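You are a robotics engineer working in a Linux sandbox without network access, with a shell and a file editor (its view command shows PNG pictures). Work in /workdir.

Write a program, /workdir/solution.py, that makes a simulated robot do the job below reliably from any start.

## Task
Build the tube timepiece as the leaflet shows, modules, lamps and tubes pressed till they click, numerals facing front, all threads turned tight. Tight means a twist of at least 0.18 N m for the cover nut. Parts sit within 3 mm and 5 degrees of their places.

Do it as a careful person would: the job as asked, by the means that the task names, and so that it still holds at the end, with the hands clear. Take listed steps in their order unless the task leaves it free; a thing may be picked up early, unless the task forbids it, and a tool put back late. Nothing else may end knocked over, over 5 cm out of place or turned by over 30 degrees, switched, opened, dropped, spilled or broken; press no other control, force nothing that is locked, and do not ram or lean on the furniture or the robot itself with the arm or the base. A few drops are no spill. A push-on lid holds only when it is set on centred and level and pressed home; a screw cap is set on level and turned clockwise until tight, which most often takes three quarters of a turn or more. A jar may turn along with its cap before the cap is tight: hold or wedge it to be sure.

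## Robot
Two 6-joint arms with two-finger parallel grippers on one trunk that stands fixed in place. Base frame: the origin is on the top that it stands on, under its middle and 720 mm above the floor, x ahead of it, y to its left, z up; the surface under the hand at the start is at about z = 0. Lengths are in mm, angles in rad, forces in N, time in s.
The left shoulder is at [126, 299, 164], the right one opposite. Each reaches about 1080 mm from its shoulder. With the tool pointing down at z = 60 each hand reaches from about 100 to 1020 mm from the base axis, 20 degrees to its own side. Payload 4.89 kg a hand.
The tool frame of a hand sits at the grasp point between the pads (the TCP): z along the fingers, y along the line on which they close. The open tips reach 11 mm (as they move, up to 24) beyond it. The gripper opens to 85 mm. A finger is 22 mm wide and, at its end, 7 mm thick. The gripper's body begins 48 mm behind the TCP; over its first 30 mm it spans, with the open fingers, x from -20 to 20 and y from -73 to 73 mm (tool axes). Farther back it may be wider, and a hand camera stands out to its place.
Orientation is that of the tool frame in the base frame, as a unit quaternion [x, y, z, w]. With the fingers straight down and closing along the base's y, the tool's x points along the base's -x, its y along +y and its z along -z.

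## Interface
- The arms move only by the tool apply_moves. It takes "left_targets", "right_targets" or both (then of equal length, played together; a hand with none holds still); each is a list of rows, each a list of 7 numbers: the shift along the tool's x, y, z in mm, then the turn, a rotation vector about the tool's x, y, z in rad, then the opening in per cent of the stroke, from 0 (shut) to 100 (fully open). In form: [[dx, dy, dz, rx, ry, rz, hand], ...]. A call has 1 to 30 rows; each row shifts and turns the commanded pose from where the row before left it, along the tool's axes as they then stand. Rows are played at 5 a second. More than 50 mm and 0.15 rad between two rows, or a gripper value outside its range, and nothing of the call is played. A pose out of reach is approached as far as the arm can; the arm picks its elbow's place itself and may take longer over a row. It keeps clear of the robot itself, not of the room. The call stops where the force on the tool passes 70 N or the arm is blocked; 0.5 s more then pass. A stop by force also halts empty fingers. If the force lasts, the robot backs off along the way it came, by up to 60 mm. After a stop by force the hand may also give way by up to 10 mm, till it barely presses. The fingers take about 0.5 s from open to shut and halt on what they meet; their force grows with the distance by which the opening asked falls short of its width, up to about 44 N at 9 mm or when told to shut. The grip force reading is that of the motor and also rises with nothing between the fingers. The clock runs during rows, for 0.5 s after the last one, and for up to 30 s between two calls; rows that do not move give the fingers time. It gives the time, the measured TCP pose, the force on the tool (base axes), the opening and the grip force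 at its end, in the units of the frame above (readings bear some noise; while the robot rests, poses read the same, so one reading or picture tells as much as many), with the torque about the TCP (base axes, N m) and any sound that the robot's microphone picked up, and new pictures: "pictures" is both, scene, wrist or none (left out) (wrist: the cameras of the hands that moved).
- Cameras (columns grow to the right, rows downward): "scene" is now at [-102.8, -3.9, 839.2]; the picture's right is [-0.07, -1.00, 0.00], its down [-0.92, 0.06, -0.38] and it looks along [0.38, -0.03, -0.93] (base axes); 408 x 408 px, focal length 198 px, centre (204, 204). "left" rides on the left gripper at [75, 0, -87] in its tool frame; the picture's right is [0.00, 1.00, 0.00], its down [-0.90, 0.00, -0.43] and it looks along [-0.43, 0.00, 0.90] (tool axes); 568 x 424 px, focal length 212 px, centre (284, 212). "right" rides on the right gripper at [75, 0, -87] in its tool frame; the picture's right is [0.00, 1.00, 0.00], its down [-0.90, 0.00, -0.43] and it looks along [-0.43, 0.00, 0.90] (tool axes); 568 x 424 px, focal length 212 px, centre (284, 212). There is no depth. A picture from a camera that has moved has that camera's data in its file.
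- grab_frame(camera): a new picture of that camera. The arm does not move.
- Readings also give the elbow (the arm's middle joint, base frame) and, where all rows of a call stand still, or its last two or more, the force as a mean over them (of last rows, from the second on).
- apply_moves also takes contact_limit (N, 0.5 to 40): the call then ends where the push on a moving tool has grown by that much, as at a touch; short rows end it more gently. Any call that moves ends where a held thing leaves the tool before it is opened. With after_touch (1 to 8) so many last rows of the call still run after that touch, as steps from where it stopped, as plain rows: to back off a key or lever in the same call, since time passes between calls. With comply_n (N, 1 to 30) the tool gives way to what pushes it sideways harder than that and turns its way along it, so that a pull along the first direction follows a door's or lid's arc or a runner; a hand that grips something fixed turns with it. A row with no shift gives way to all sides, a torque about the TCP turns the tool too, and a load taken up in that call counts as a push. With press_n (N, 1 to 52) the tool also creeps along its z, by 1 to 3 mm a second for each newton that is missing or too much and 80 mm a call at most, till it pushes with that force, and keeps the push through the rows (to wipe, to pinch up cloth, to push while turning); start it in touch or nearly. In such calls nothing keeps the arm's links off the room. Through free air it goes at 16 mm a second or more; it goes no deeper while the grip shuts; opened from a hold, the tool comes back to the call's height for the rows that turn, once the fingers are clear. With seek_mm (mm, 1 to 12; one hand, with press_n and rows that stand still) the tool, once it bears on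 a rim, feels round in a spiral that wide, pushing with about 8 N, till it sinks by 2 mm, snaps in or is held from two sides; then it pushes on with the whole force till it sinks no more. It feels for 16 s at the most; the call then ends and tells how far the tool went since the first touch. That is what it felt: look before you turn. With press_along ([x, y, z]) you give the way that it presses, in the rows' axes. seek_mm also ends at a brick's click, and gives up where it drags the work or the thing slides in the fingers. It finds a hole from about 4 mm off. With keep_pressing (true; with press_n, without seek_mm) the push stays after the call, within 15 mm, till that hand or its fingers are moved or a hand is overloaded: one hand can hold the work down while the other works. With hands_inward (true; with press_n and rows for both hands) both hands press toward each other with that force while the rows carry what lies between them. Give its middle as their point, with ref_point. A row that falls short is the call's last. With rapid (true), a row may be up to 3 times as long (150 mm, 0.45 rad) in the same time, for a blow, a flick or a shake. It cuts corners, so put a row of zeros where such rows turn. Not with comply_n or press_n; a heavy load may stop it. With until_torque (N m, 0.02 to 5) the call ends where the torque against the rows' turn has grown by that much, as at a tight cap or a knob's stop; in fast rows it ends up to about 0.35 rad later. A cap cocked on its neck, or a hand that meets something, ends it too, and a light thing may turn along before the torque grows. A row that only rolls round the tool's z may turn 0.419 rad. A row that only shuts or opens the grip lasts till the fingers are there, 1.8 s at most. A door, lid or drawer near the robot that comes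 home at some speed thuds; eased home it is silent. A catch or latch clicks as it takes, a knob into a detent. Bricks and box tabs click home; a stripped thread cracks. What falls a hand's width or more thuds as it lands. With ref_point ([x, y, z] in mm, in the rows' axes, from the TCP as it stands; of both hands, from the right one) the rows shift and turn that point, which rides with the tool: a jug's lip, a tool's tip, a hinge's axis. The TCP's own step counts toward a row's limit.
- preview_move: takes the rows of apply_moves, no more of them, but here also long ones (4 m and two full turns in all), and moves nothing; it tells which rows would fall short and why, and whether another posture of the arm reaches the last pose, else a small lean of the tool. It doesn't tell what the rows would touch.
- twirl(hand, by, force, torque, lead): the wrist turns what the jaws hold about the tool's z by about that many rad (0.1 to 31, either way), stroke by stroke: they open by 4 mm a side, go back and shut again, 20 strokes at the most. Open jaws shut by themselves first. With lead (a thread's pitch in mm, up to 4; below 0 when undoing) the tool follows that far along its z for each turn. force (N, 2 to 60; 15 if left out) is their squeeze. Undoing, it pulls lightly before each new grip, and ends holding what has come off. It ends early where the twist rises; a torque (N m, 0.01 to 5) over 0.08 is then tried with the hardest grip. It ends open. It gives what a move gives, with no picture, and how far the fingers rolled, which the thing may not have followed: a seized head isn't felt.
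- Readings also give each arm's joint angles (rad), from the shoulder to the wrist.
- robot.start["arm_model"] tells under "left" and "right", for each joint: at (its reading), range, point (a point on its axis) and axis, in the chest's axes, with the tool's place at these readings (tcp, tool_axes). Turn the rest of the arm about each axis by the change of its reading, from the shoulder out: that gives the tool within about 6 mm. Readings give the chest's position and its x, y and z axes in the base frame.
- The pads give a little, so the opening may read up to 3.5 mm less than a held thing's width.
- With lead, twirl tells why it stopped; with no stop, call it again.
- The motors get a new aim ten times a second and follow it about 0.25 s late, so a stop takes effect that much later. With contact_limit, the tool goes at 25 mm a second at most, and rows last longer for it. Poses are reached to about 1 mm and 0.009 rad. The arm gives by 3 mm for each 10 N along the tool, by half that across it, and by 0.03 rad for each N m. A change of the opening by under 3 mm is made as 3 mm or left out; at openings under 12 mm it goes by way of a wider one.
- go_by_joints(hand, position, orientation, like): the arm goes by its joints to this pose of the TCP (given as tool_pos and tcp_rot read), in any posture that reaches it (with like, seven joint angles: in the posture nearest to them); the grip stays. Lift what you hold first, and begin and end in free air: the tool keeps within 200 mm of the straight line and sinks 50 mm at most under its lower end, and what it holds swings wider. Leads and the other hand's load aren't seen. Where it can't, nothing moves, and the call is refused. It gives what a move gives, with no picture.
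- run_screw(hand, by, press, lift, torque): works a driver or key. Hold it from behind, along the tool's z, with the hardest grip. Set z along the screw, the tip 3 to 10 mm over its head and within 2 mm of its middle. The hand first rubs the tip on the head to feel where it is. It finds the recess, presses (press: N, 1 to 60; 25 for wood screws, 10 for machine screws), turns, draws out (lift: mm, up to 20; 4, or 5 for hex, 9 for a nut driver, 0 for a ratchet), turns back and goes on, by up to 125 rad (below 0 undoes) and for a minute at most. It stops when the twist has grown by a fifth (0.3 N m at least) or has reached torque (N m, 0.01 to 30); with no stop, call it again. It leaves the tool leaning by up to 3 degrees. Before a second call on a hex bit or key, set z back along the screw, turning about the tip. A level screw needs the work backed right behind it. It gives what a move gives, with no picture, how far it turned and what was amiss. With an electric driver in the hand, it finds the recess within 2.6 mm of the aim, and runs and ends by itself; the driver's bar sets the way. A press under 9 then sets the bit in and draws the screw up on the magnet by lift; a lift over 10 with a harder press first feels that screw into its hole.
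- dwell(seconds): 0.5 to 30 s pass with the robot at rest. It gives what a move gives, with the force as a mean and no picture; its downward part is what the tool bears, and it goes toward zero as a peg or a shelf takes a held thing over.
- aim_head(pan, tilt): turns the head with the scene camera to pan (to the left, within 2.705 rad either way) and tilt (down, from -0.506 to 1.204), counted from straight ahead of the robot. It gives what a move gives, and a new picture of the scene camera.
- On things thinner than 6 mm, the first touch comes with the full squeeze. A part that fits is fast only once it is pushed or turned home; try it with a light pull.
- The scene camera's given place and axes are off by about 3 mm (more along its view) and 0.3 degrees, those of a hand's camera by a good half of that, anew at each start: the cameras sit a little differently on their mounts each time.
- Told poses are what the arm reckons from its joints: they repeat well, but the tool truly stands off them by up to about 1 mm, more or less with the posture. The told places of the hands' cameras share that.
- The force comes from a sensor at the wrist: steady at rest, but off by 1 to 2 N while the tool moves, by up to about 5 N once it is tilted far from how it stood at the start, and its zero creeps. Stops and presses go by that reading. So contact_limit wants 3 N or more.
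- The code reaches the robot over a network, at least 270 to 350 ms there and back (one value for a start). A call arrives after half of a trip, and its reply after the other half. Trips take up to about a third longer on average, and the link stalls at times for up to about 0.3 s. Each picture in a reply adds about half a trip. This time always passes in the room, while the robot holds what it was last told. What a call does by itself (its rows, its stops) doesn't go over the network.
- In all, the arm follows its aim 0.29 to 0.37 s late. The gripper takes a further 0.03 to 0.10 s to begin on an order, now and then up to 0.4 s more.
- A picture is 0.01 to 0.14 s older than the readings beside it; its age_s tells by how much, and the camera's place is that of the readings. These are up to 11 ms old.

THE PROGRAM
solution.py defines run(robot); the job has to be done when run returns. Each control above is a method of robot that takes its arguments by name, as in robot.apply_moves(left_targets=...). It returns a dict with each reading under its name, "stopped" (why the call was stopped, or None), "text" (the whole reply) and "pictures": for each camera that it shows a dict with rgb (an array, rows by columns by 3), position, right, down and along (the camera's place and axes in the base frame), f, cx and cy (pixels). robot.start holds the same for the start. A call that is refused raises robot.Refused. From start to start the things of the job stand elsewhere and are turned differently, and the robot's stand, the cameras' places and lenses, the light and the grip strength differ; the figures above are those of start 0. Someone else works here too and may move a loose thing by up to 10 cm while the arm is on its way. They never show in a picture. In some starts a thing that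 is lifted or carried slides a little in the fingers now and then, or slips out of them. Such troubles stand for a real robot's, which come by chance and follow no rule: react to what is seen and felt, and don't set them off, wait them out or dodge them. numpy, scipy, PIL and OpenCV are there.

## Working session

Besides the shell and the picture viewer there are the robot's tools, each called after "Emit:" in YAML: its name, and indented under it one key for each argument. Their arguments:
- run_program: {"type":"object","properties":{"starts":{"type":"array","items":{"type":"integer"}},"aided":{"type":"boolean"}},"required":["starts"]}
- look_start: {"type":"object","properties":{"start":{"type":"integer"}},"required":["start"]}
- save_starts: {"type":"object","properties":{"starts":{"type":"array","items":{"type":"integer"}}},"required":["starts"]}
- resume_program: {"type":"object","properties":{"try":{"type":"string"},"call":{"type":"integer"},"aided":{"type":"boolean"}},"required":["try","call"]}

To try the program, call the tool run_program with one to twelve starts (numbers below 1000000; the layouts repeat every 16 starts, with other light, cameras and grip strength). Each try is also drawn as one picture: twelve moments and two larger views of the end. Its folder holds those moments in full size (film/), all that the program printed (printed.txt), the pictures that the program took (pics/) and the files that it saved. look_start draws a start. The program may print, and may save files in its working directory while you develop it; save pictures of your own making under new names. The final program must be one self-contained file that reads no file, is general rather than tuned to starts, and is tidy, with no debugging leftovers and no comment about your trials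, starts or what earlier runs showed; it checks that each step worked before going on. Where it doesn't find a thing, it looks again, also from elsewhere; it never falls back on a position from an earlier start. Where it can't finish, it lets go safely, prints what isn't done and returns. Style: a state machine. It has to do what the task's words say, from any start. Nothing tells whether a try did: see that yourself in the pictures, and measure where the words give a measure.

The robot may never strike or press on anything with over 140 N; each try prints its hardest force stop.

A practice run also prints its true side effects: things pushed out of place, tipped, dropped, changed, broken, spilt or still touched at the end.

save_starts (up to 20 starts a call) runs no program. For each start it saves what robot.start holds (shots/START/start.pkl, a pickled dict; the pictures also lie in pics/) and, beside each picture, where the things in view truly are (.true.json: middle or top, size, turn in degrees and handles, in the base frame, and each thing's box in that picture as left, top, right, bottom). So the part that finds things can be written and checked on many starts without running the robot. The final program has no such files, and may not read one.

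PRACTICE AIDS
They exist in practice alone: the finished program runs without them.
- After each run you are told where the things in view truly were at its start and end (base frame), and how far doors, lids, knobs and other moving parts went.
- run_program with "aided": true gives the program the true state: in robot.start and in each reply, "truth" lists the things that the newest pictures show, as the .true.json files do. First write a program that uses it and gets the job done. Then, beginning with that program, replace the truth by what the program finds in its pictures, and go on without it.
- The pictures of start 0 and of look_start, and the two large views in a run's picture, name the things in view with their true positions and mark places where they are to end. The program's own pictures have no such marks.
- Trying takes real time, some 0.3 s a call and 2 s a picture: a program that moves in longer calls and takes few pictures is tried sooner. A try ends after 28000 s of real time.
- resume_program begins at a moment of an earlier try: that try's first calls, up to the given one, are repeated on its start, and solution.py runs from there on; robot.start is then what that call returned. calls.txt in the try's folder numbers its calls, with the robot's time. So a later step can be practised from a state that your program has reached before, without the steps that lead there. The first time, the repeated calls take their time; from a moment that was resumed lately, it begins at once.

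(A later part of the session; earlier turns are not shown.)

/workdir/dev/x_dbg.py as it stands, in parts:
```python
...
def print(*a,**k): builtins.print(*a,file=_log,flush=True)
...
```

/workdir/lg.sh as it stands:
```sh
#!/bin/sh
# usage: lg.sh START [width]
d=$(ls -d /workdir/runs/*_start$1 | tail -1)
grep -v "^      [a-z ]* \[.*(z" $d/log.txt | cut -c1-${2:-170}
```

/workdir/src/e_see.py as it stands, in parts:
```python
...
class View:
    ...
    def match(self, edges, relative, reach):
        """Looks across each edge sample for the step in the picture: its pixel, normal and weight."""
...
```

Emit:
run_program:
  starts: [25,16,17,18,19,20,22,23,27,28,29,30]
  aided: true

```text
start 25: the program ran to its end; ended at 1762 s after 679 calls; force stops 0; side effects: none; picture: runs/040_start25/film.png
truly, at the start (base frame, mm): clock plinth middle [171.0, -100.0, 26.0], turned 63.0 degrees; cover spacer middle [312.0, 65.0, 6.0], turned -127.0 degrees; clock cover middle [402.0, 20.0, 14.0], turned -90.0 degrees; supply module middle [405.0, -338.0, 17.0], turned -90.0 degrees; controller module middle [405.0, -268.0, 16.0], turned -90.0 degrees; timekeeper module middle [405.0, -190.0, 16.0], turned -90.0 degrees; cover nut middle [349.0, -331.0, 8.0], turned -14.0 degrees; cover nut middle [331.0, -206.0, 8.0], turned -64.0 degrees; digit tube middle [287.0, 322.0, 39.0], turned -38.0 degrees; digit tube middle [301.0, 274.0, 39.0], turned -63.0 degrees; digit tube middle [266.0, 211.0, 39.0], turned -113.0 degrees; digit tube middle [316.0, 226.0, 39.0], turned -58.0 degrees; dot lamp middle [281.0, 163.0, 29.0], turned -73.0 degrees; dot lamp middle [331.0, 178.0, 29.0], turned -73.0 degrees; leaflet middle [539.0, -50.0, 133.0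], turned -90.0 degrees; leaflet middle [541.0, 395.0, 133.0], turned 90.0 degrees
truly, at the end (base frame, mm): clock plinth middle [170.0, -99.0, 26.0], turned 62.0 degrees; cover spacer middle [243.0, -1.0, 34.0], turned -119.0 degrees; cover spacer middle [132.0, -214.0, 34.0], turned 33.0 degrees; clock cover middle [281.0, -68.0, 28.0], turned 17.0 degrees; supply module middle [114.0, -154.0, 39.0], turned 62.0 degrees; controller module middle [149.0, -87.0, 38.0], turned 62.0 degrees; timekeeper module middle [181.0, -25.0, 38.0], turned 63.0 degrees; digit tube middle [237.0, 306.0, 39.0], turned -73.0 degrees; digit tube middle [287.0, 322.0, 39.0], turned -38.0 degrees; digit tube middle [252.0, 259.0, 39.0], turned -93.0 degrees; digit tube middle [301.0, 274.0, 39.0], turned -63.0 degrees; digit tube middle [266.0, 211.0, 39.0], turned -113.0 degrees; digit tube middle [316.0, 226.0, 39.0], turned -58.0 degrees; dot lamp middle [331.0, 178.0, 29.0], turned -73.0 degrees

start 16: the program ran to its end; ended at 1502 s after 746 calls; force stops 0; side effects: none; picture: runs/040_start16/film.png
truly, at the start (base frame, mm): clock plinth middle [188.0, 87.0, 26.0], turned -124.0 degrees; cover spacer middle [312.0, -278.0, 6.0], turned 169.0 degrees; cover spacer middle [289.0, -324.0, 6.0], turned -17.0 degrees; clock cover middle [374.0, 40.0, 14.0], turned -92.0 degrees; supply module middle [257.0, -478.0, 10.0], turned 91.0 degrees; controller module middle [405.0, -255.0, 16.0], turned -92.0 degrees; timekeeper module middle [408.0, -178.0, 16.0], turned -92.0 degrees; cover nut middle [242.0, -156.0, 8.0], turned -41.0 degrees; cover nut middle [310.0, -215.0, 8.0], turned 75.0 degrees; digit tube middle [307.0, 423.0, 39.0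], turned -91.0 degrees; digit tube middle [359.0, 422.0, 39.0], turned -56.0 degrees; digit tube middle [306.0, 373.0, 39.0], turned -111.0 degrees; digit tube middle [358.0, 372.0, 39.0], turned -81.0 degrees; digit tube middle [305.0, 323.0, 39.0], turned -131.0 degrees; digit tube middle [357.0, 322.0, 39.0], turned -76.0 degrees; dot lamp middle [304.0, 273.0, 29.0], turned -91.0 degrees
truly, at the end (base frame, mm): clock plinth middle [186.0, 79.0, 26.0], turned -125.0 degrees; clock cover middle [171.0, 89.0, 42.0], turned 55.0 degrees; supply module middle [249.0, 126.0, 39.0], turned -126.0 degrees; controller module middle [206.0, 65.0, 38.0], turned -125.0 degrees; timekeeper module middle [165.0, 8.0, 38.0], turned -125.0 degrees; cover nut middle [101.0, -8.0, 51.0], turned -157.0 degrees; digit tube middle [120.0, 18.0, 62.0], turned -126.0 degrees; digit tube middle [135.0, 39.0, 62.0], turned -126.0 degrees; digit tube middle [163.0, 79.0, 62.0], turned -125.0 degrees; dot lamp middle [149.0, 59.0, 52.0], turned 23.0 degrees

start 17: the program ran to its end; ended at 1552 s after 678 calls; force stops 0; side effects: none; picture: runs/040_start17/film.png
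truly, at the start (base frame, mm): clock plinth middle [186.0, -1.0, 26.0], turned 123.0 degrees; clock cover middle [402.0, -30.0, 14.0], turned -90.0 degrees; controller module middle [332.0, -283.0, 16.0], turned -88.0 degrees; digit tube middle [353.0, 297.0, 39.0], turned -60.0 degrees; digit tube middle [370.0, 250.0, 39.0], turned -55.0 degrees; dot lamp middle [388.0, 203.0, 29.0], turned -70.0 degrees; leaflet middle [541.0, 345.0, 133.0], turned 90.0 degrees; leaflet middle [555.0, -100.0, 133.0], turned -88.0 degrees; hood nut middle [725.0, 114.0, 125.0], turned 90.0 degrees; hood nut middle [725.0, 246.0, 125.0], turned 90.0 degrees; inlet hood middle [725.0, 180.0, 127.0], turned 90.0 degrees; clogged cassette middle [725.0, -45.0, 10.0], turned 90.0 degrees; cover rest middle [402.0, -30.0, 6.0], turned -90.0 degrees; fleece cassette middle [725.0, 180.0, 100.0], turned 90.0 degrees; new cassette middle [725.0, 180.0, 80.0], turned 90.0 degrees; carbon cassette middle [725.0, 180.0, 60.0], turned 90.0 degrees
truly, at the end (base frame, mm): clock plinth middle [185.0, 0.0, 26.0], turned 123.0 degrees; clock cover middle [201.0, 11.0, 42.0], turned 123.0 degrees; supply module middle [206.0, -76.0, 39.0], turned 123.0 degrees; controller module middle [165.0, -13.0, 38.0], turned 123.0 degrees; timekeeper module middle [127.0, 46.0, 38.0], turned 123.0 degrees; dot lamp middle [181.0, 42.0, 52.0], turned -69.0 degrees; dot lamp middle [222.0, -21.0, 52.0], turned 169.0 degrees

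start 18: the program ran to its end; ended at 2366 s after 1541 calls; force stops 0; side effects: none; picture: runs/040_start18/film.png
truly, at the start (base frame, mm): clock plinth middle [166.0, 194.0, 26.0], turned -34.0 degrees; cover spacer middle [275.0, 38.0, 6.0], turned 17.0 degrees; clock cover middle [369.0, 299.0, 14.0], turned -98.0 degrees; supply module middle [371.0, -239.0, 10.0], turned -2.0 degrees; controller module middle [385.0, -62.0, 16.0], turned -96.0 degrees; timekeeper module middle [393.0, 16.0, 16.0], turned -96.0 degrees; cover nut middle [265.0, -6.0, 8.0], turned 139.0 degrees; cover nut middle [338.0, 91.0, 8.0], turned 15.0 degrees; digit tube middle [241.0, 574.0, 39.0], turned -90.0 degrees; digit tube middle [293.0, 574.0, 39.0], turned -55.0 degrees; digit tube middle [241.0, 524.0, 39.0], turned -110.0 degrees; digit tube middle [293.0, 524.0, 39.0], turned -80.0 degrees; digit tube middle [241.0, 474.0, 39.0], turned -130.0 degrees; digit tube middle [293.0, 474.0, 39.0], turned -75.0 degrees; dot lamp middle [241.0, 424.0, 29.0], turned -90.0 degrees; dot lamp middle [293.0, 424.0, 29.0], turned -90.0 degrees
truly, at the end (base frame, mm): clock plinth middle [166.0, 195.0, 26.0], turned -34.0 degrees; clock cover middle [156.0, 179.0, 42.0], turned -34.0 degrees; supply module middle [117.0, 256.0, 39.0], turned -34.0 degrees; controller module middle [180.0, 215.0, 38.0], turned -33.0 degrees; timekeeper module middle [238.0, 176.0, 38.0], turned -33.0 degrees; cover nut middle [256.0, 112.0, 51.0], turned -105.0 degrees; cover nut middle [56.0, 245.0, 51.0], turned 117.0 degrees; digit tube middle [229.0, 130.0, 62.0], turned -33.0 degrees; digit tube middle [293.0, 574.0, 39.0], turned -55.0 degrees; digit tube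 middle [145.0, 186.0, 62.0], turned -32.0 degrees; digit tube middle [293.0, 524.0, 39.0], turned -80.0 degrees; digit tube middle [241.0, 474.0, 39.0], turned -130.0 degrees; digit tube middle [293.0, 474.0, 39.0], turned -75.0 degrees; tube holder middle [267.0, 499.0, 7.0], turned -90.0 degrees; cover rest middle [369.0, 299.0, 6.0], turned -98.0 degrees; leaflet middle [541.0, 595.0, 133.0], turned 90.0 degrees
 409, in _iterencode_dict
    yield from chunks
    yield from chunks
    yield from chunks
    yield buf + _floatstr(value)
                ~~~~~~~~~^^^^^^^
RecursionError: maximum recursion depth exceeded

start 19: the program ran to its end; ended at 1662 s after 757 calls; force stops 0; side effects: none; picture: runs/040_start19/film.png
truly, at the start (base frame, mm): clock plinth middle [220.0, 118.0, 26.0], turned 112.0 degrees; cover spacer middle [210.0, -385.0, 6.0], turned 172.0 degrees; cover spacer middle [263.0, -60.0, 6.0], turned -37.0 degrees; clock cover middle [384.0, 94.0, 14.0], turned -98.0 degrees; supply module middle [405.0, -288.0, 17.0], turned -90.0 degrees; controller module middle [405.0, -218.0, 16.0], turned -90.0 degrees; timekeeper module middle [405.0, -140.0, 16.0], turned -90.0 degrees; cover nut middle [268.0, -101.0, 8.0], turned -23.0 degrees; cover nut middle [351.0, -192.0, 8.0], turned 67.0 degrees; digit tube middle [294.0, 445.0, 39.0], turned -74.0 degrees; digit tube middle [343.0, 460.0, 39.0], turned -39.0 degrees; digit tube middle [308.0, 397.0, 39.0], turned -94.0 degrees; digit tube middle [358.0, 412.0, 39.0], turned -64.0 degrees; digit tube middle [322.0, 349.0, 39.0], turned -114.0 degrees; digit tube middle [372.0, 364.0, 39.0], turned -59.0 degrees; dot lamp middle [336.0, 302.0, 29.0], turned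 -74.0 degrees
truly, at the end (base frame, mm): clock plinth middle [218.0, 116.0, 26.0], turned 112.0 degrees; clock cover middle [237.0, 123.0, 42.0], turned 112.0 degrees; supply module middle [224.0, 38.0, 39.0], turned 112.0 degrees; controller module middle [196.0, 107.0, 38.0], turned 111.0 degrees; timekeeper module middle [170.0, 173.0, 38.0], turned 112.0 degrees; cover nut middle [192.0, 235.0, 51.0], turned 175.0 degrees; digit tube middle [231.0, 135.0, 62.0], turned 111.0 degrees; digit tube middle [213.0, 181.0, 62.0], turned 111.0 degrees; digit tube middle [204.0, 205.0, 62.0], turned 113.0 degrees

start 20: the program ran to its end; ended at 1244 s after 601 calls; force stops 0; side effects: none; picture: runs/040_start20/film.png
truly, at the start (base frame, mm): clock plinth middle [184.0, 4.0, 26.0], turned 60.0 degrees; clock cover middle [386.0, 38.0, 14.0], turned -96.0 degrees; supply module middle [404.0, -346.0, 17.0], turned -90.0 degrees; controller module middle [404.0, -276.0, 16.0], turned -90.0 degrees; timekeeper module middle [404.0, -198.0, 16.0], turned -90.0 degrees; digit tube middle [310.0, 377.0, 39.0], turned -112.0 degrees; digit tube middle [358.0, 358.0, 39.0], turned -77.0 degrees; digit tube middle [292.0, 331.0, 39.0], turned -132.0 degrees; digit tube middle [340.0, 312.0, 39.0], turned -102.0 degrees; digit tube middle [273.0, 284.0, 39.0], turned -152.0 degrees; digit tube middle [322.0, 265.0, 39.0], turned -97.0 degrees; dot lamp middle [255.0, 238.0, 29.0], turned -112.0 degrees; dot lamp middle [308.0, 186.0, 6.0], turned -100.0 degrees; leaflet middle [554.0, -49.0, 133.0], turned -94.0 degrees; leaflet middle [541.0, 395.0, 133.0], turned 90.0 degrees; tube holder middle [307.0, 298.0, 7.0], turned -112.0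 degrees
truly, at the end (base frame, mm): clock plinth middle [181.0, 16.0, 26.0], turned 59.0 degrees; cover spacer middle [258.0, 110.0, 34.0], turned 162.0 degrees; clock cover middle [197.0, 6.0, 42.0], turned 60.0 degrees; supply module middle [122.0, -36.0, 39.0], turned 59.0 degrees; controller module middle [161.0, 28.0, 38.0], turned 59.0 degrees; timekeeper module middle [196.0, 88.0, 38.0], turned 60.0 degrees; cover nut middle [259.0, 109.0, 51.0], turned -44.0 degrees; digit tube middle [292.0, 331.0, 39.0], turned -132.0 degrees; digit tube middle [340.0, 312.0, 39.0], turned -102.0 degrees; digit tube middle [273.0, 284.0, 39.0], turned -152.0 degrees; digit tube middle [322.0, 265.0, 39.0], turned -97.0 degrees; dot lamp middle [308.0, 186.0, 6.0], turned -100.0 degrees

start 22: the program ran to its end; ended at 1629 s after 752 calls; force stops 0; side effects: none; picture: runs/040_start22/film.png
truly, at the start (base frame, mm): clock plinth middle [178.0, 46.0, 26.0], turned -105.0 degrees; cover spacer middle [278.0, -310.0, 6.0], turned 114.0 degrees; clock cover middle [330.0, 38.0, 14.0], turned -95.0 degrees; supply module middle [354.0, -325.0, 17.0], turned -93.0 degrees; controller module middle [357.0, -255.0, 16.0], turned -93.0 degrees; timekeeper module middle [360.0, -177.0, 16.0], turned -93.0 degrees; cover nut middle [272.0, -222.0, 8.0], turned -80.0 degrees; cover nut middle [203.0, -191.0, 8.0], turned 1.0 degrees; digit tube middle [223.0, 408.0, 39.0], turned -90.0 degrees; digit tube middle [275.0, 408.0, 39.0], turned -55.0 degrees; digit tube middle [223.0, 358.0, 39.0], turned -110.0 degrees; digit tube middle [275.0, 358.0, 39.0], turned -80.0 degrees; digit tube middle [223.0, 308.0, 39.0], turned -130.0 degrees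; digit tube middle [275.0, 308.0, 39.0], turned -75.0 degrees; leaflet middle [494.0, -43.0, 133.0], turned -90.0 degrees; hood nut middle [675.0, 164.0, 125.0], turned 90.0 degrees
truly, at the end (base frame, mm): clock plinth middle [177.0, 43.0, 26.0], turned -105.0 degrees; cover spacer middle [190.0, 164.0, 34.0], turned 144.0 degrees; clock cover middle [158.0, 48.0, 42.0], turned 75.0 degrees; supply module middle [219.0, 109.0, 39.0], turned -105.0 degrees; controller module middle [200.0, 37.0, 38.0], turned -105.0 degrees; timekeeper module middle [182.0, -31.0, 38.0], turned -105.0 degrees; cover nut middle [127.0, -68.0, 51.0], turned -88.0 degrees; cover nut middle [190.0, 164.0, 51.0], turned 14.0 degrees; digit tube middle [223.0, 408.0, 39.0], turned -90.0 degrees; digit tube middle [275.0, 408.0, 39.0], turned -55.0 degrees; digit tube middle [223.0, 358.0, 39.0], turned -110.0 degrees; digit tube middle [275.0, 358.0, 39.0], turned -80.0 degrees; digit tube middle [223.0, 308.0, 39.0], turned -130.0 degrees; digit tube middle [275.0, 308.0, 39.0], turned -75.0 degrees; dot lamp middle [168.0, 84.0, 52.0], turned -75.0 degrees; dot lamp middle [149.0, 12.0, 52.0], turned 45.0 degrees

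start 23: the program ran to its end; ended at 1471 s after 738 calls; force stops 0; side effects: none; picture: runs/040_start23/film.png
truly, at the start (base frame, mm): clock plinth middle [201.0, 44.0, 26.0], turned -40.0 degrees; cover spacer middle [308.0, -205.0, 6.0], turned 135.0 degrees; clock cover middle [398.0, 58.0, 14.0], turned -90.0 degrees; supply module middle [387.0, -346.0, 17.0], turned -83.0 degrees; controller module middle [379.0, -277.0, 16.0], turned -83.0 degrees; timekeeper module middle [371.0, -199.0, 16.0], turned -83.0 degrees; digit tube middle [342.0, 384.0, 39.0], turned -98.0 degrees; digit tube middle [394.0, 377.0, 39.0], turned -63.0 degrees; digit tube middle [335.0, 334.0, 39.0], turned -118.0 degrees; digit tube middle [387.0, 327.0, 39.0], turned -88.0 degrees; digit tube middle [328.0, 285.0, 39.0], turned -138.0 degrees; digit tube middle [380.0, 278.0, 39.0], turned -83.0 degrees; dot lamp middle [321.0, 235.0, 29.0], turned -98.0 degrees; dot lamp middle [373.0, 228.0, 29.0], turned -98.0 degrees; leaflet middle [541.0, 395.0, 133.0], turned 90.0 degrees; leaflet middle [553.0, -45.0, 133.0], turned -88.0 degrees
truly, at the end (base frame, mm): clock plinth middle [197.0, 55.0, 26.0], turned -40.0 degrees; clock cover middle [184.0, 41.0, 42.0], turned -39.0 degrees; supply module middle [154.0, 121.0, 39.0], turned -40.0 degrees; controller module middle [212.0, 73.0, 38.0], turned -39.0 degrees; timekeeper module middle [266.0, 29.0, 38.0], turned -40.0 degrees; cover nut middle [92.0, 117.0, 51.0], turned 165.0 degrees; digit tube middle [137.0, 80.0, 62.0], turned -39.0 degrees; digit tube middle [117.0, 97.0, 62.0], turned -38.0 degrees; digit tube middle [174.0, 49.0, 62.0], turned -39.0 degrees

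start 27: the program ran to its end; ended at 1212 s after 518 calls; force stops 0; side effects: none; picture: runs/040_start27/film.png
truly, at the start (base frame, mm): clock plinth middle [191.0, 155.0, 26.0], turned 77.0 degrees; cover spacer middle [339.0, -219.0, 6.0], turned 66.0 degrees; clock cover middle [352.0, -6.0, 14.0], turned -112.0 degrees; supply module middle [407.0, -372.0, 17.0], turned -89.0 degrees; controller module middle [407.0, -302.0, 16.0], turned -89.0 degrees; timekeeper module middle [406.0, -224.0, 16.0], turned -89.0 degrees; cover nut middle [100.0, -142.0, 8.0], turned -72.0 degrees; cover nut middle [311.0, -327.0, 8.0], turned 86.0 degrees; digit tube middle [310.0, 405.0, 39.0], turned -84.0 degrees; digit tube middle [361.0, 410.0, 39.0], turned -49.0 degrees; digit tube middle [315.0, 355.0, 39.0], turned -104.0 degrees; digit tube middle [367.0, 361.0, 39.0], turned -74.0 degrees; digit tube middle [321.0, 305.0, 39.0], turned -124.0 degrees; digit tube middle [373.0, 311.0, 39.0], turned -69.0 degrees; dot lamp middle [327.0, 256.0, 29.0], turned -84.0 degrees; dot lamp middle [326.0, 161.0, 6.0], turned -133.0 degrees
truly, at the end (base frame, mm): clock plinth middle [192.0, 154.0, 26.0], turned 78.0 degrees; clock cover middle [210.0, 150.0, 42.0], turned 79.0 degrees; supply module middle [153.0, 86.0, 39.0], turned 78.0 degrees; controller module middle [168.0, 159.0, 38.0], turned 77.0 degrees; timekeeper module middle [182.0, 228.0, 38.0], turned 78.0 degrees; cover nut middle [235.0, 268.0, 51.0], turned -177.0 degrees; digit tube middle [310.0, 405.0, 39.0], turned -84.0 degrees; digit tube middle [361.0, 410.0, 39.0], turned -49.0 degrees; digit tube middle [315.0, 355.0, 39.0], turned -104.0 degrees; digit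 tube middle [367.0, 361.0, 39.0], turned -74.0 degrees; digit tube middle [321.0, 305.0, 39.0], turned -124.0 degrees; digit tube middle [373.0, 311.0, 39.0], turned -69.0 degrees; dot lamp middle [327.0, 256.0, 29.0], turned -84.0 degrees; dot lamp middle [315.0, 146.0, 6.0], turned -44.0 degrees

start 28: the program ran to its end; ended at 1467 s after 1209 calls; force stops 0; side effects: none; picture: runs/040_start28/film.png
truly, at the start (base frame, mm): clock plinth middle [147.0, 9.0, 26.0], turned -85.0 degrees; clock cover middle [369.0, 82.0, 14.0], turned -80.0 degrees; supply module middle [384.0, -365.0, 17.0], turned -88.0 degrees; controller module middle [381.0, -295.0, 16.0], turned -88.0 degrees; timekeeper module middle [398.0, -89.0, 9.0], turned 1.0 degrees; digit tube middle [266.0, 397.0, 39.0], turned -66.0 degrees; digit tube middle [313.0, 418.0, 39.0], turned -31.0 degrees; digit tube middle [286.0, 351.0, 39.0], turned -86.0 degrees; digit tube middle [334.0, 373.0, 39.0], turned -56.0 degrees; digit tube middle [307.0, 306.0, 39.0], turned -106.0 degrees; digit tube middle [354.0, 327.0, 39.0], turned -51.0 degrees; dot lamp middle [327.0, 260.0, 29.0], turned -66.0 degrees; dot lamp middle [375.0, 282.0, 29.0], turned -66.0 degrees; leaflet middle [539.0, -50.0, 133.0], turned -90.0 degrees; leaflet middle [541.0, 395.0, 133.0], turned 90.0 degrees; cover rest middle [369.0, 82.0, 6.0], turned -80.0 degrees
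truly, at the end (base frame, mm): clock plinth middle [148.0, 10.0, 26.0], turned -85.0 degrees; cover spacer middle [138.0, -111.0, 34.0], turned -11.0 degrees; clock cover middle [129.0, 8.0, 42.0], turned -85.0 degrees; supply module middle [166.0, 86.0, 39.0], turned -85.0 degrees; controller module middle [172.0, 12.0, 38.0], turned -86.0 degrees; timekeeper module middle [177.0, -58.0, 38.0], turned -84.0 degrees; cover nut middle [290.0, -349.0, 8.0], turned 164.0 degrees; cover nut middle [220.0, -393.0, 8.0], turned 145.0 degrees; digit tube middle [266.0, 397.0, 39.0], turned -66.0 degrees; digit tube middle [313.0, 418.0, 39.0], turned -31.0 degrees; digit tube middle [286.0, 351.0, 39.0], turned -86.0 degrees; digit tube middle [334.0, 373.0, 39.0], turned -56.0 degrees; digit tube middle [307.0, 306.0, 39.0], turned -106.0 degrees; digit tube middle [354.0, 327.0, 39.0], turned -51.0 degrees; dot lamp middle [327.0, 260.0, 29.0], turned -66.0 degrees; dot lamp middle [375.0, 282.0, 29.0], turned -66.0 degrees
yield from _iterencode_dict(o, _current_indent_level)
    yield from chunks
    yield from chunks
    chunks = _iterencode_list(value, _current_indent_level)
RecursionError: maximum recursion depth exceeded

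start 29: the program ran to its end; ended at 634 s after 284 calls; force stops 0; side effects: none; picture: runs/040_start29/film.png
truly, at the start (base frame, mm): clock plinth middle [215.0, 108.0, 26.0], turned 76.0 degrees; cover spacer middle [230.0, -297.0, 6.0], turned 19.0 degrees; cover spacer middle [368.0, -450.0, 6.0], turned 128.0 degrees; clock cover middle [367.0, 43.0, 14.0], turned -87.0 degrees; supply module middle [322.0, -306.0, 17.0], turned -98.0 degrees; controller module middle [332.0, -237.0, 16.0], turned -98.0 degrees; timekeeper module middle [343.0, -160.0, 16.0], turned -98.0 degrees; cover nut middle [212.0, -222.0, 8.0], turned 79.0 degrees; cover nut middle [190.0, -373.0, 8.0], turned 4.0 degrees; digit tube middle [334.0, 367.0, 39.0], turned -86.0 degrees; digit tube middle [386.0, 371.0, 39.0], turned -51.0 degrees; digit tube middle [338.0, 317.0, 39.0], turned -106.0 degrees; digit tube middle [389.0, 321.0, 39.0], turned -76.0 degrees; digit tube middle [341.0, 267.0, 39.0], turned -126.0 degrees; digit tube middle [393.0, 271.0, 39.0], turned -71.0 degrees; dot lamp middle [344.0, 218.0, 29.0], turned -86.0 degrees
truly, at the end (base frame, mm): clock plinth middle [215.0, 108.0, 26.0], turned 76.0 degrees; cover spacer middle [324.0, -360.0, 7.0], turned 28.0 degrees; clock cover middle [367.0, 43.0, 14.0], turned -87.0 degrees; supply module middle [173.0, 41.0, 39.0], turned 76.0 degrees; controller module middle [191.0, 114.0, 38.0], turned 76.0 degrees; timekeeper module middle [208.0, 182.0, 38.0], turned 76.0 degrees

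start 30: the program ran to its end; ended at 1213 s after 602 calls; force stops 0; side effects: none; picture: runs/040_start30/film.png
truly, at the start (base frame, mm): clock plinth middle [195.0, 20.0, 26.0], turned -49.0 degrees; cover spacer middle [297.0, -150.0, 6.0], turned 85.0 degrees; cover spacer middle [279.0, -225.0, 6.0], turned -149.0 degrees; clock cover middle [375.0, 70.0, 14.0], turned -85.0 degrees; supply module middle [336.0, -449.0, 10.0], turned -116.0 degrees; controller module middle [405.0, -268.0, 16.0], turned -90.0 degrees; timekeeper module middle [385.0, -93.0, 9.0], turned -175.0 degrees; cover nut middle [344.0, -203.0, 8.0], turned -36.0 degrees; digit tube middle [284.0, 413.0, 39.0], turned -90.0 degrees; digit tube middle [336.0, 413.0, 39.0], turned -55.0 degrees; digit tube middle [284.0, 363.0, 39.0], turned -110.0 degrees; digit tube middle [336.0, 363.0, 39.0], turned -80.0 degrees; digit tube middle [284.0, 313.0, 39.0], turned -130.0 degrees; digit tube middle [336.0, 313.0, 39.0], turned -75.0 degrees; dot lamp middle [284.0, 263.0, 29.0], turned -90.0 degrees; dot lamp middle [336.0, 263.0, 29.0], turned -90.0 degrees
truly, at the end (base frame, mm): clock plinth middle [202.0, -10.0, 26.0], turned -44.0 degrees; cover spacer middle [276.0, -107.0, 34.0], turned -61.0 degrees; cover spacer middle [102.0, 59.0, 34.0], turned -87.0 degrees; clock cover middle [189.0, -24.0, 42.0], turned 136.0 degrees; supply module middle [164.0, 59.0, 39.0], turned -44.0 degrees; controller module middle [219.0, 8.0, 38.0], turned -43.0 degrees; timekeeper module middle [269.0, -41.0, 38.0], turned -44.0 degrees; cover nut middle [276.0, -107.0, 51.0], turned 72.0 degrees; cover nut middle [102.0, 59.0, 51.0], turned 64.0 degrees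; digit tube middle [223.0, 65.0, 9.0], turned 82.0 degrees; digit tube middle [336.0, 413.0, 39.0], turned -55.0 degrees; digit tube middle [234.0, -66.0, 63.0], turned -41.0 degrees; digit tube middle [336.0, 363.0, 39.0], turned -80.0 degrees; digit tube middle [284.0, 313.0, 39.0], turned -130.0 degrees; digit tube middle [336.0, 313.0, 39.0], turned -75.0 degrees; dot lamp middle [216.0, -50.0, 52.0], turned 105.0 degrees
```

```bash
cd /workdir; cat > sm.sh <<'E'
#!/bin/sh
# usage: sm.sh RUN -> troubles of each start
for d in /workdir/runs/$1_start*; do
echo "== $(basename $d) checks $(grep -c '^\[check' $d/log.txt) $(grep '^\[' $d/log.txt | tail -1 | cut -c1-40) real $(stat -c %y $d/log.txt | cut -c12-16)"
grep -v "^ \|^\[\|lens\|^right_\|^left_\|^chest\|^head" $d/log.txt | cut -c1-${2:-130} | uniq -c | head -${3:-14}
done
E
chmod +x sm.sh; ./sm.sh 040
```

```text
== 040_start16 checks 16 [finish] t 1501.7 call 746 cpu 1.4  real 18:27
      1 the tube is no longer where it was
== 040_start17 checks 16 [finish] t 1551.8 call 678 cpu 1.2  real 18:27
      1 the lamp is no longer where it was
== 040_start18 checks 12 [plan] t 1335.8 call 556 cpu 0.1 right s real 18:32
      1 the tube is no longer where it was
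      3 fetch: the right arm stopped short: it was held back
      1 Traceback (most recent call last):
      1 Refused: it found no way there; nothing moved
      1 
      1 During handling of the above exception, another exception occurred:
      1 
      1 Traceback (most recent call last):
      1 Refused: it found no way there; nothing moved
      1 
      1 During handling of the above exception, another exception occurred:
      1 
      1 Traceback (most recent call last):
      1 Refused: it found no way there; nothing moved
== 040_start19 checks 16 [finish] t 1662.2 call 757 cpu 0.1  real 18:28
      1 take: the fingers did not close on the spacer
      2 the tube is no longer where it was
== 040_start20 checks 9 [finish] t 1243.7 call 601 cpu 0.1  real 18:21
      1 take: the fingers did not close on the spacer
     10 plan: no way to take the lamp
      1 Not done: lamp, tube, tube, tube, tube, tube, tube
== 040_start22 checks 10 [finish] t 1629.1 call 752 cpu 1.1  real 18:26
      1 bring: the right arm stopped short: stopped in row 10 (right hand): the held thing left the tool; the commanded pose is now the me
      6 screw: the nut jams before it is down
     10 read_tube: the mark on the tube does not show
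      1 Not done: tube, tube, tube, tube, tube, tube
== 040_start23 checks 16 [finish] t 1470.8 call 738 cpu 0.3  real 18:28
      2 bring: the tube does not show in the fingers
== 040_start25 checks 5 [finish] t 1761.4 call 679 cpu 0.8  real 18:23
      1 the controller module is no longer where it was
      1 bring: the left arm stopped short: stopped in row 16 (left hand): the held thing left the tool; the commanded pose is now the meas
      9 search: no cover is to be seen
      1 Not done: cover, nut, nut, lamp, lamp, tube, tube, tube, tube, tube, tube
== 040_start27 checks 8 [finish] t 1211.4 call 518 cpu 2.7  real 18:21
      1 fetch: the spacer is not as it was
     10 bring: no free way for the left arm
      1 Not done: lamp, lamp, tube, tube, tube, tube, tube, tube
== 040_start28 checks 6 [locate] t 1466.7 call 1210 cpu 1.9 nut  real 18:17
      1 the lamp is no longer where it was
      1 Traceback (most recent call last):
      1 Refused: it found no way there; nothing moved
      1 
      1 During handling of the above exception, another exception occurred:
      1 
      1 Traceback (most recent call last):
      1 Refused: it found no way there; nothing moved
      1 
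      1 During handling of the above exception, another exception occurred:
      1 
      1 Traceback (most recent call last):
      1 Refused: it found no way there; nothing moved
      1 
== 040_start29 checks 4 [finish] t 634.2 call 284 cpu 0.2  real 18:07
      1 bring: the right arm stopped short: stopped in row 6 (right hand): the held thing left the tool; the commanded pose is now the mea
      9 plan: no way to take the spacer
      1 Not done: spacer, cover, nut, nut, lamp, lamp, tube, tube, tube, tube, tube, tube
== 040_start30 checks 10 [finish] t 1212.4 call 602 cpu 0.2  real 18:23
      1 the lamp is no longer where it was
      1 face_front: the right arm stopped short: it was held back
      1 fetch: the tube is not as it was
      1 the tube is no longer where it was
      8 align: the tube met something above its seat
      1 give_up: no free way for the right arm
      1 Not done: tube, tube, tube, tube, tube, tube
```

```bash
cd /workdir && echo 18; ./lg.sh 18 140 | grep -n "" | awk -F: '/held back/&&!p{p=1} {a[NR]=$0} END{for(i=1;i<=NR;i++) if(a[i]~/held back/){for(j=i-7;j<i+12;j++) print a[j]; break}}'; echo 28;  ./lg.sh 28 140 | grep -B12 -m1 "Traceback" | uniq | head -8;  ./lg.sh 28 140 | grep -v "lag\|off" | grep -B6 -m1 "Traceback"; echo 30; ./lg.sh 30 140 | grep -B14 -A30 -m1 "face_front: " | grep -v shot
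```

```text
18
283:      lag [ 0.5 -2.9 -1. ] 0.37353118467498025 56
284:      off [ 0.5 -2.8 -1. ] 0.29948683036991497
285:   shot 75 left t 1014.3 [226. 530.  94.] yaw -75 lean 27
286:      mark 0.54 at 230
287:[read_tube] t 1014.3 call 457 cpu 2.2 tube [241.17 474.03   7.  ] y-129 t0 m0.47
288:[plan] t 1014.3 call 457 cpu 0.1 right seat 11 cost 19 lean 6/6 open 31
289:      lag [-0.8 -6.  50.6] 0.6574737745474646 68
290:fetch: the right arm stopped short: it was held back
291:[recover] t 1047.8 call 464 cpu 0.0 
292:[locate] t 1047.8 call 464 cpu 0.0 tube [240.98 573.12   7.  ] y-90 t0 m0.68
293:   shot 76 left t 1076.3 [219. 579. 112.] yaw -15 lean 3
294:      mark 0.85 at -90
295:[read_tube] t 1076.3 call 470 cpu 1.3 tube [240.79 573.69   7.  ] y-90 t0 m0.68
296:[plan] t 1076.3 call 470 cpu 0.1 left seat 15 cost 6 lean 0/0 open 31
297:   shot 77 left t 1080.9 [241. 574. 123.] yaw 0 lean 0
298:      hover 0.5280431509041619 [0.02 0.05 0.  ] 0.0
299:      weight 1.7
300:[take] t 1090.4 call 479 cpu 0.0 
301:   shot 78 left t 1097.9 [228. 129. 146.] yaw 56 lean 0
28
      off [-0.7  1.   0. ] 2.872524224357308
      lag [-0.7  1.   0. ] 2.872524224357308 1
      off [-0.7  1.   0. ] 2.872524224357308
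      lag [-0.7  1.   0. ] 2.872524224357308 1
      off [-0.7  1.   0. ] 2.872524224357308
      lag [-0.7  1.   0. ] 2.872524224357308 1
      off [-0.7  1.   0. ] 2.872524224357308
      lag [-0.7  1.   0. ] 2.872524224357308 1
      press 6 height -0.6 [-0.8 -0.8  6.1] []
   shot 46 right t 484.9 [130.   9. 116.] yaw -86 lean 1
      check 0.74
[check] t 484.9 call 225 cpu 0.2 
   shot 47 right t 492.0 [ 232. -381.   70.] yaw -135 lean 13
[locate] t 1466.7 call 1210 cpu 1.9 nut [ 220.71 -393.25    0.  ] y0 t0 m0.82
Traceback (most recent call last):
30
      hover 0.6507523881662208 [0.82 0.25 0.  ] 2.091309789151873e-06
      weight 0.2
[take] t 1041.8 call 513 cpu 0.0 
      TRUE digit tube off(tool) [ 0.1  0.2 -0. ] dyaw 2 tilt 0/0
      load 0.52 [ 0.61 -0.2  -0.01] [-0.  -0.2 -0. ] gap 17.7
      TRUE digit tube off(tool) [0.4 0.4 0.1] dyaw 2 tilt 1/0
      load 0.49 [ 0.47 -0.26  0.04] [-0.  -0.2 -0. ] gap 17.7
      miss 0.03 [187.2   12.97  -0.01] -47.91
      peck 0 touch 2.1 height 2.1 [0.9 0.4 1.1] [] [-0.23 -0.3 ]
      ! apply_moves 523 stopped in row 10 (right hand): the torque grew by the amount asked; the commanded pose is now the measured one []
      ends [  9.8 -10.8] []
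      lag [ 18.2 -18.3   0.2] 18.581003187888935 10
face_front: the right arm stopped short: it was held back
[recover] t 1080.7 call 527 cpu 0.0 
[back_out] t 1088.4 call 533 cpu 0.0 
[plan] t 1088.4 call 533 cpu 0.1 right seat 14 cost 6 lean 0/0 open 31
      hover 0.18358938249661796 [6.52 0.68 0.  ] 1.7075472925031877e-06
fetch: the tube is not as it was
[recover] t 1102.0 call 538 cpu 0.0 
[locate] t 1102.0 call 538 cpu 0.0 tube [214.66 -45.77  32.21] y-48 t0 m0.76
the tube is no longer where it was
[read_tube] t 1108.6 call 541 cpu 0.2 tube [214.66 -45.77  32.21] y-48 t0 m0.76
[locate] t 1108.6 call 541 cpu 0.0 tube [283.71 412.69   7.  ] y-91 t0 m0.80
      mark 0.70 at -88
[read_tube] t 1115.6 call 544 cpu 0.4 tube [282.95 412.58   7.  ] y-88 t0 m0.80
[plan] t 1115.6 call 544 cpu 0.1 right seat 14 cost 3 lean 0/0 open 31
      hover 0.5804606394706484 [0.96 0.35 0.  ] 2.091309789151873e-06
      weight 0.5
[take] t 1133.7 call 553 cpu 0.0 
      TRUE digit tube off(tool) [0.1 0.7 1.9] dyaw 0 tilt 0/0
      load 0.53 [ 0.63 -0.17  0.04] [-0.  -0.5 -0. ] gap 17.2
      TRUE digit tube off(tool) [-0.6  0.7  1.7] dyaw -0 tilt 1/1
      load 0.67 [ 0.62 -0.24 -0.02] [-0.  -0.4 -0. ] gap 17.2
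align: the tube met something above its seat
[recover] t 1154.2 call 562 cpu 0.0 
      TRUE digit tube off(tool) [0.3 0.8 2. ] dyaw -1 tilt 1/1
```

```bash
cd /workdir && echo 22; ./lg.sh 22 130 | grep -B8 -A45 -m1 "held thing left" | grep -v "shot\|miss"; ./lg.sh 22 130 | grep "mark" | head -12 | tr '\n' ' '
```

```text
22
      level 0.77 free 0.75 lean 1
[locate] t 220.8 call 87 cpu 2.1 controller module [ 356.67 -255.09    7.  ] y-93 t0 m0.77
[plan] t 220.8 call 87 cpu 0.0 right seat 1 cost 6 lean 0/0 open 33
      hover 0.7474538944054304 [0.59 0.4  0.  ] 0.5778149293810688
      weight 1.0
[take] t 237.1 call 96 cpu 0.0 
      ! apply_moves 97 stopped in row 10 (right hand): the held thing left the tool; the commanded pose is now the measured one []
bring: the right arm stopped short: stopped in row 10 (right hand): the held thing left the tool; the commanded pose is now the me
[recover] t 246.0 call 100 cpu 0.0 
[search] t 249.8 call 103 cpu 0.9 
      level 0.75 free 0.76 lean 36
[locate] t 261.9 call 109 cpu 1.9 controller module [291.35  -7.53   1.44] y-93 t36 m0.76
[plan] t 261.9 call 109 cpu 0.0 right seat 1 cost 44 lean 36/0 open 33
      hover 0.8643999860704663 [0.75 0.32 0.  ] 0.9577313146008515
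      weight 1.5
[take] t 279.8 call 118 cpu 0.0 
      TRUE controller module off(tool) [-0.3  0.5 -0.1] dyaw -0 tilt 2/1
      load 0.86 [ 0.15  0.91 -0.01] [-0. -0. -0.] gap 19.8
      TRUE controller module off(tool) [-0.4  0.5 -0.5] dyaw -1 tilt 1/1
      load 0.62 [ 0.3   0.91 -0.18] [-0.  -0.2 -0.1] gap 19.8
      peck 0 touch 6.6 height 5.7 [-2.7 -5.3 15.7] [] [ 0.23 -0.07]
      press 18 height 5.5 [-2.9 -6.4 18.1] []
      press 25 height 5.3 [-4.2 -8.5 26.1] []
      ! apply_moves 131 None ['snap']
      press 32 height 0.5 [-2.7 -8.  21.5] ['snap']
[check] t 308.9 call 135 cpu 0.0 
      level 0.84 free 0.85 lean 1
[locate] t 321.9 call 141 cpu 1.9 timekeeper module [ 360.47 -177.25    7.  ] y-93 t0 m0.84
[plan] t 321.9 call 141 cpu 0.0 right seat 2 cost 5 lean 0/0 open 32
      hover 0.8172813912243035 [-0.36  0.14  0.  ] 0.2540281266512557
      weight 0.5
[take] t 336.4 call 150 cpu 0.0 
      TRUE timekeeper module off(tool) [-0.8  0.2 -0.4] dyaw 1 tilt 0/1
      load 0.78 [-0.38  0.18  0.19] [ 0.   0.1 -0.6] gap 19.5
      TRUE timekeeper module off(tool) [-0.5 -0.1  0.1] dyaw 1 tilt 1/1
      load 0.69 [-0.36  0.39  0.19] [-0.   0.   0.6] gap 19.5
      ! apply_moves 158 None ['snap']
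      peck 0 touch 6.4 height 1.2 [-1.9 -3.2 11.1] ['snap'] [-0.07  0.21]
      press 18 height 0.8 [-2.5 -4.1 17.2] ['snap']
      mark 0.00 at -89       mark 0.04 at -29       mark 0.00 at -89       mark 0.00 at -89       mark 0.00 at -89       mark 0.00 at -89 read_tube: the mark on the tube does not show       mark 0.00 at -89       mark 0.01 at -26       mark 0.00 at -89       mark 0.02 at 33       mark 0.00 at -89 
```

```bash
cd /workdir && for s in 16 17 18 19 20 22 23 25 27 28 29 30; do echo "== $s"; grep TRUE runs/040_start$s/log.txt | python3 -c "
import sys,re
last=None
for l in sys.stdin:
    m=re.match(r'\s*TRUE (.*) off\(tool\) \[(.*)\] dyaw (\S+) tilt (\S+)/(\S+)',l)
    if not m: continue
    v=[float(x) for x in m[2].split()]; name=m[1]; dy=float(m[3]); t=abs(float(m[4])-float(m[5]))
    z0={'digit tube':0,'dot lamp':0}.get(name,0)
    keyed='module' in name or 'tube' in name
    if name=='clock cover': dy=(dy+90)%180-90; keyed=True
    if abs(v[0])>1.6 or abs(v[2])>2.6 or t>2.5 or keyed and abs(dy)>3.5:
        s='%s %s dyaw %.0f tilt %s/%s'%(name,v,dy,m[4],m[5])
        if last!=name: print('  ',s)
        last=name
    else: last=None
"; done
```

```text
== 16
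   cover nut [4.3, 0.8, 0.9] dyaw 88 tilt 7/0
== 17
   digit tube [-1.7, 0.1, 0.2] dyaw 2 tilt 0/0
== 18
   dot lamp [65.3, -37.8, 52.5] dyaw 14 tilt 0/0
== 19
   cover spacer [-2.0, 0.5, 1.2] dyaw 177 tilt 2/1
   cover spacer [-1.7, 0.5, -1.1] dyaw 177 tilt 1/1
== 20
   cover nut [0.1, 0.7, 2.7] dyaw -60 tilt 0/0
   cover nut [-0.1, -0.1, 2.7] dyaw -117 tilt 0/0
== 22
== 23
   cover nut [1.8, 0.6, 1.4] dyaw 164 tilt 2/0
== 25
== 27
   supply module [-2.2, 0.2, -1.6] dyaw -1 tilt 1/1
   clock cover [-0.9, -0.1, 2.9] dyaw 0 tilt 1/1
   cover nut [0.1, -0.1, 2.7] dyaw -73 tilt 0/0
== 28
== 29
== 30
   supply module [-3.3, -0.6, -1.6] dyaw -0 tilt 1/1
   controller module [-1.9, -1.7, -0.4] dyaw 0 tilt 1/1
   cover nut [0.4, -0.0, 2.9] dyaw -32 tilt 0/0
   dot lamp [54.9, -265.9, 77.5] dyaw -162 tilt 0/0
```

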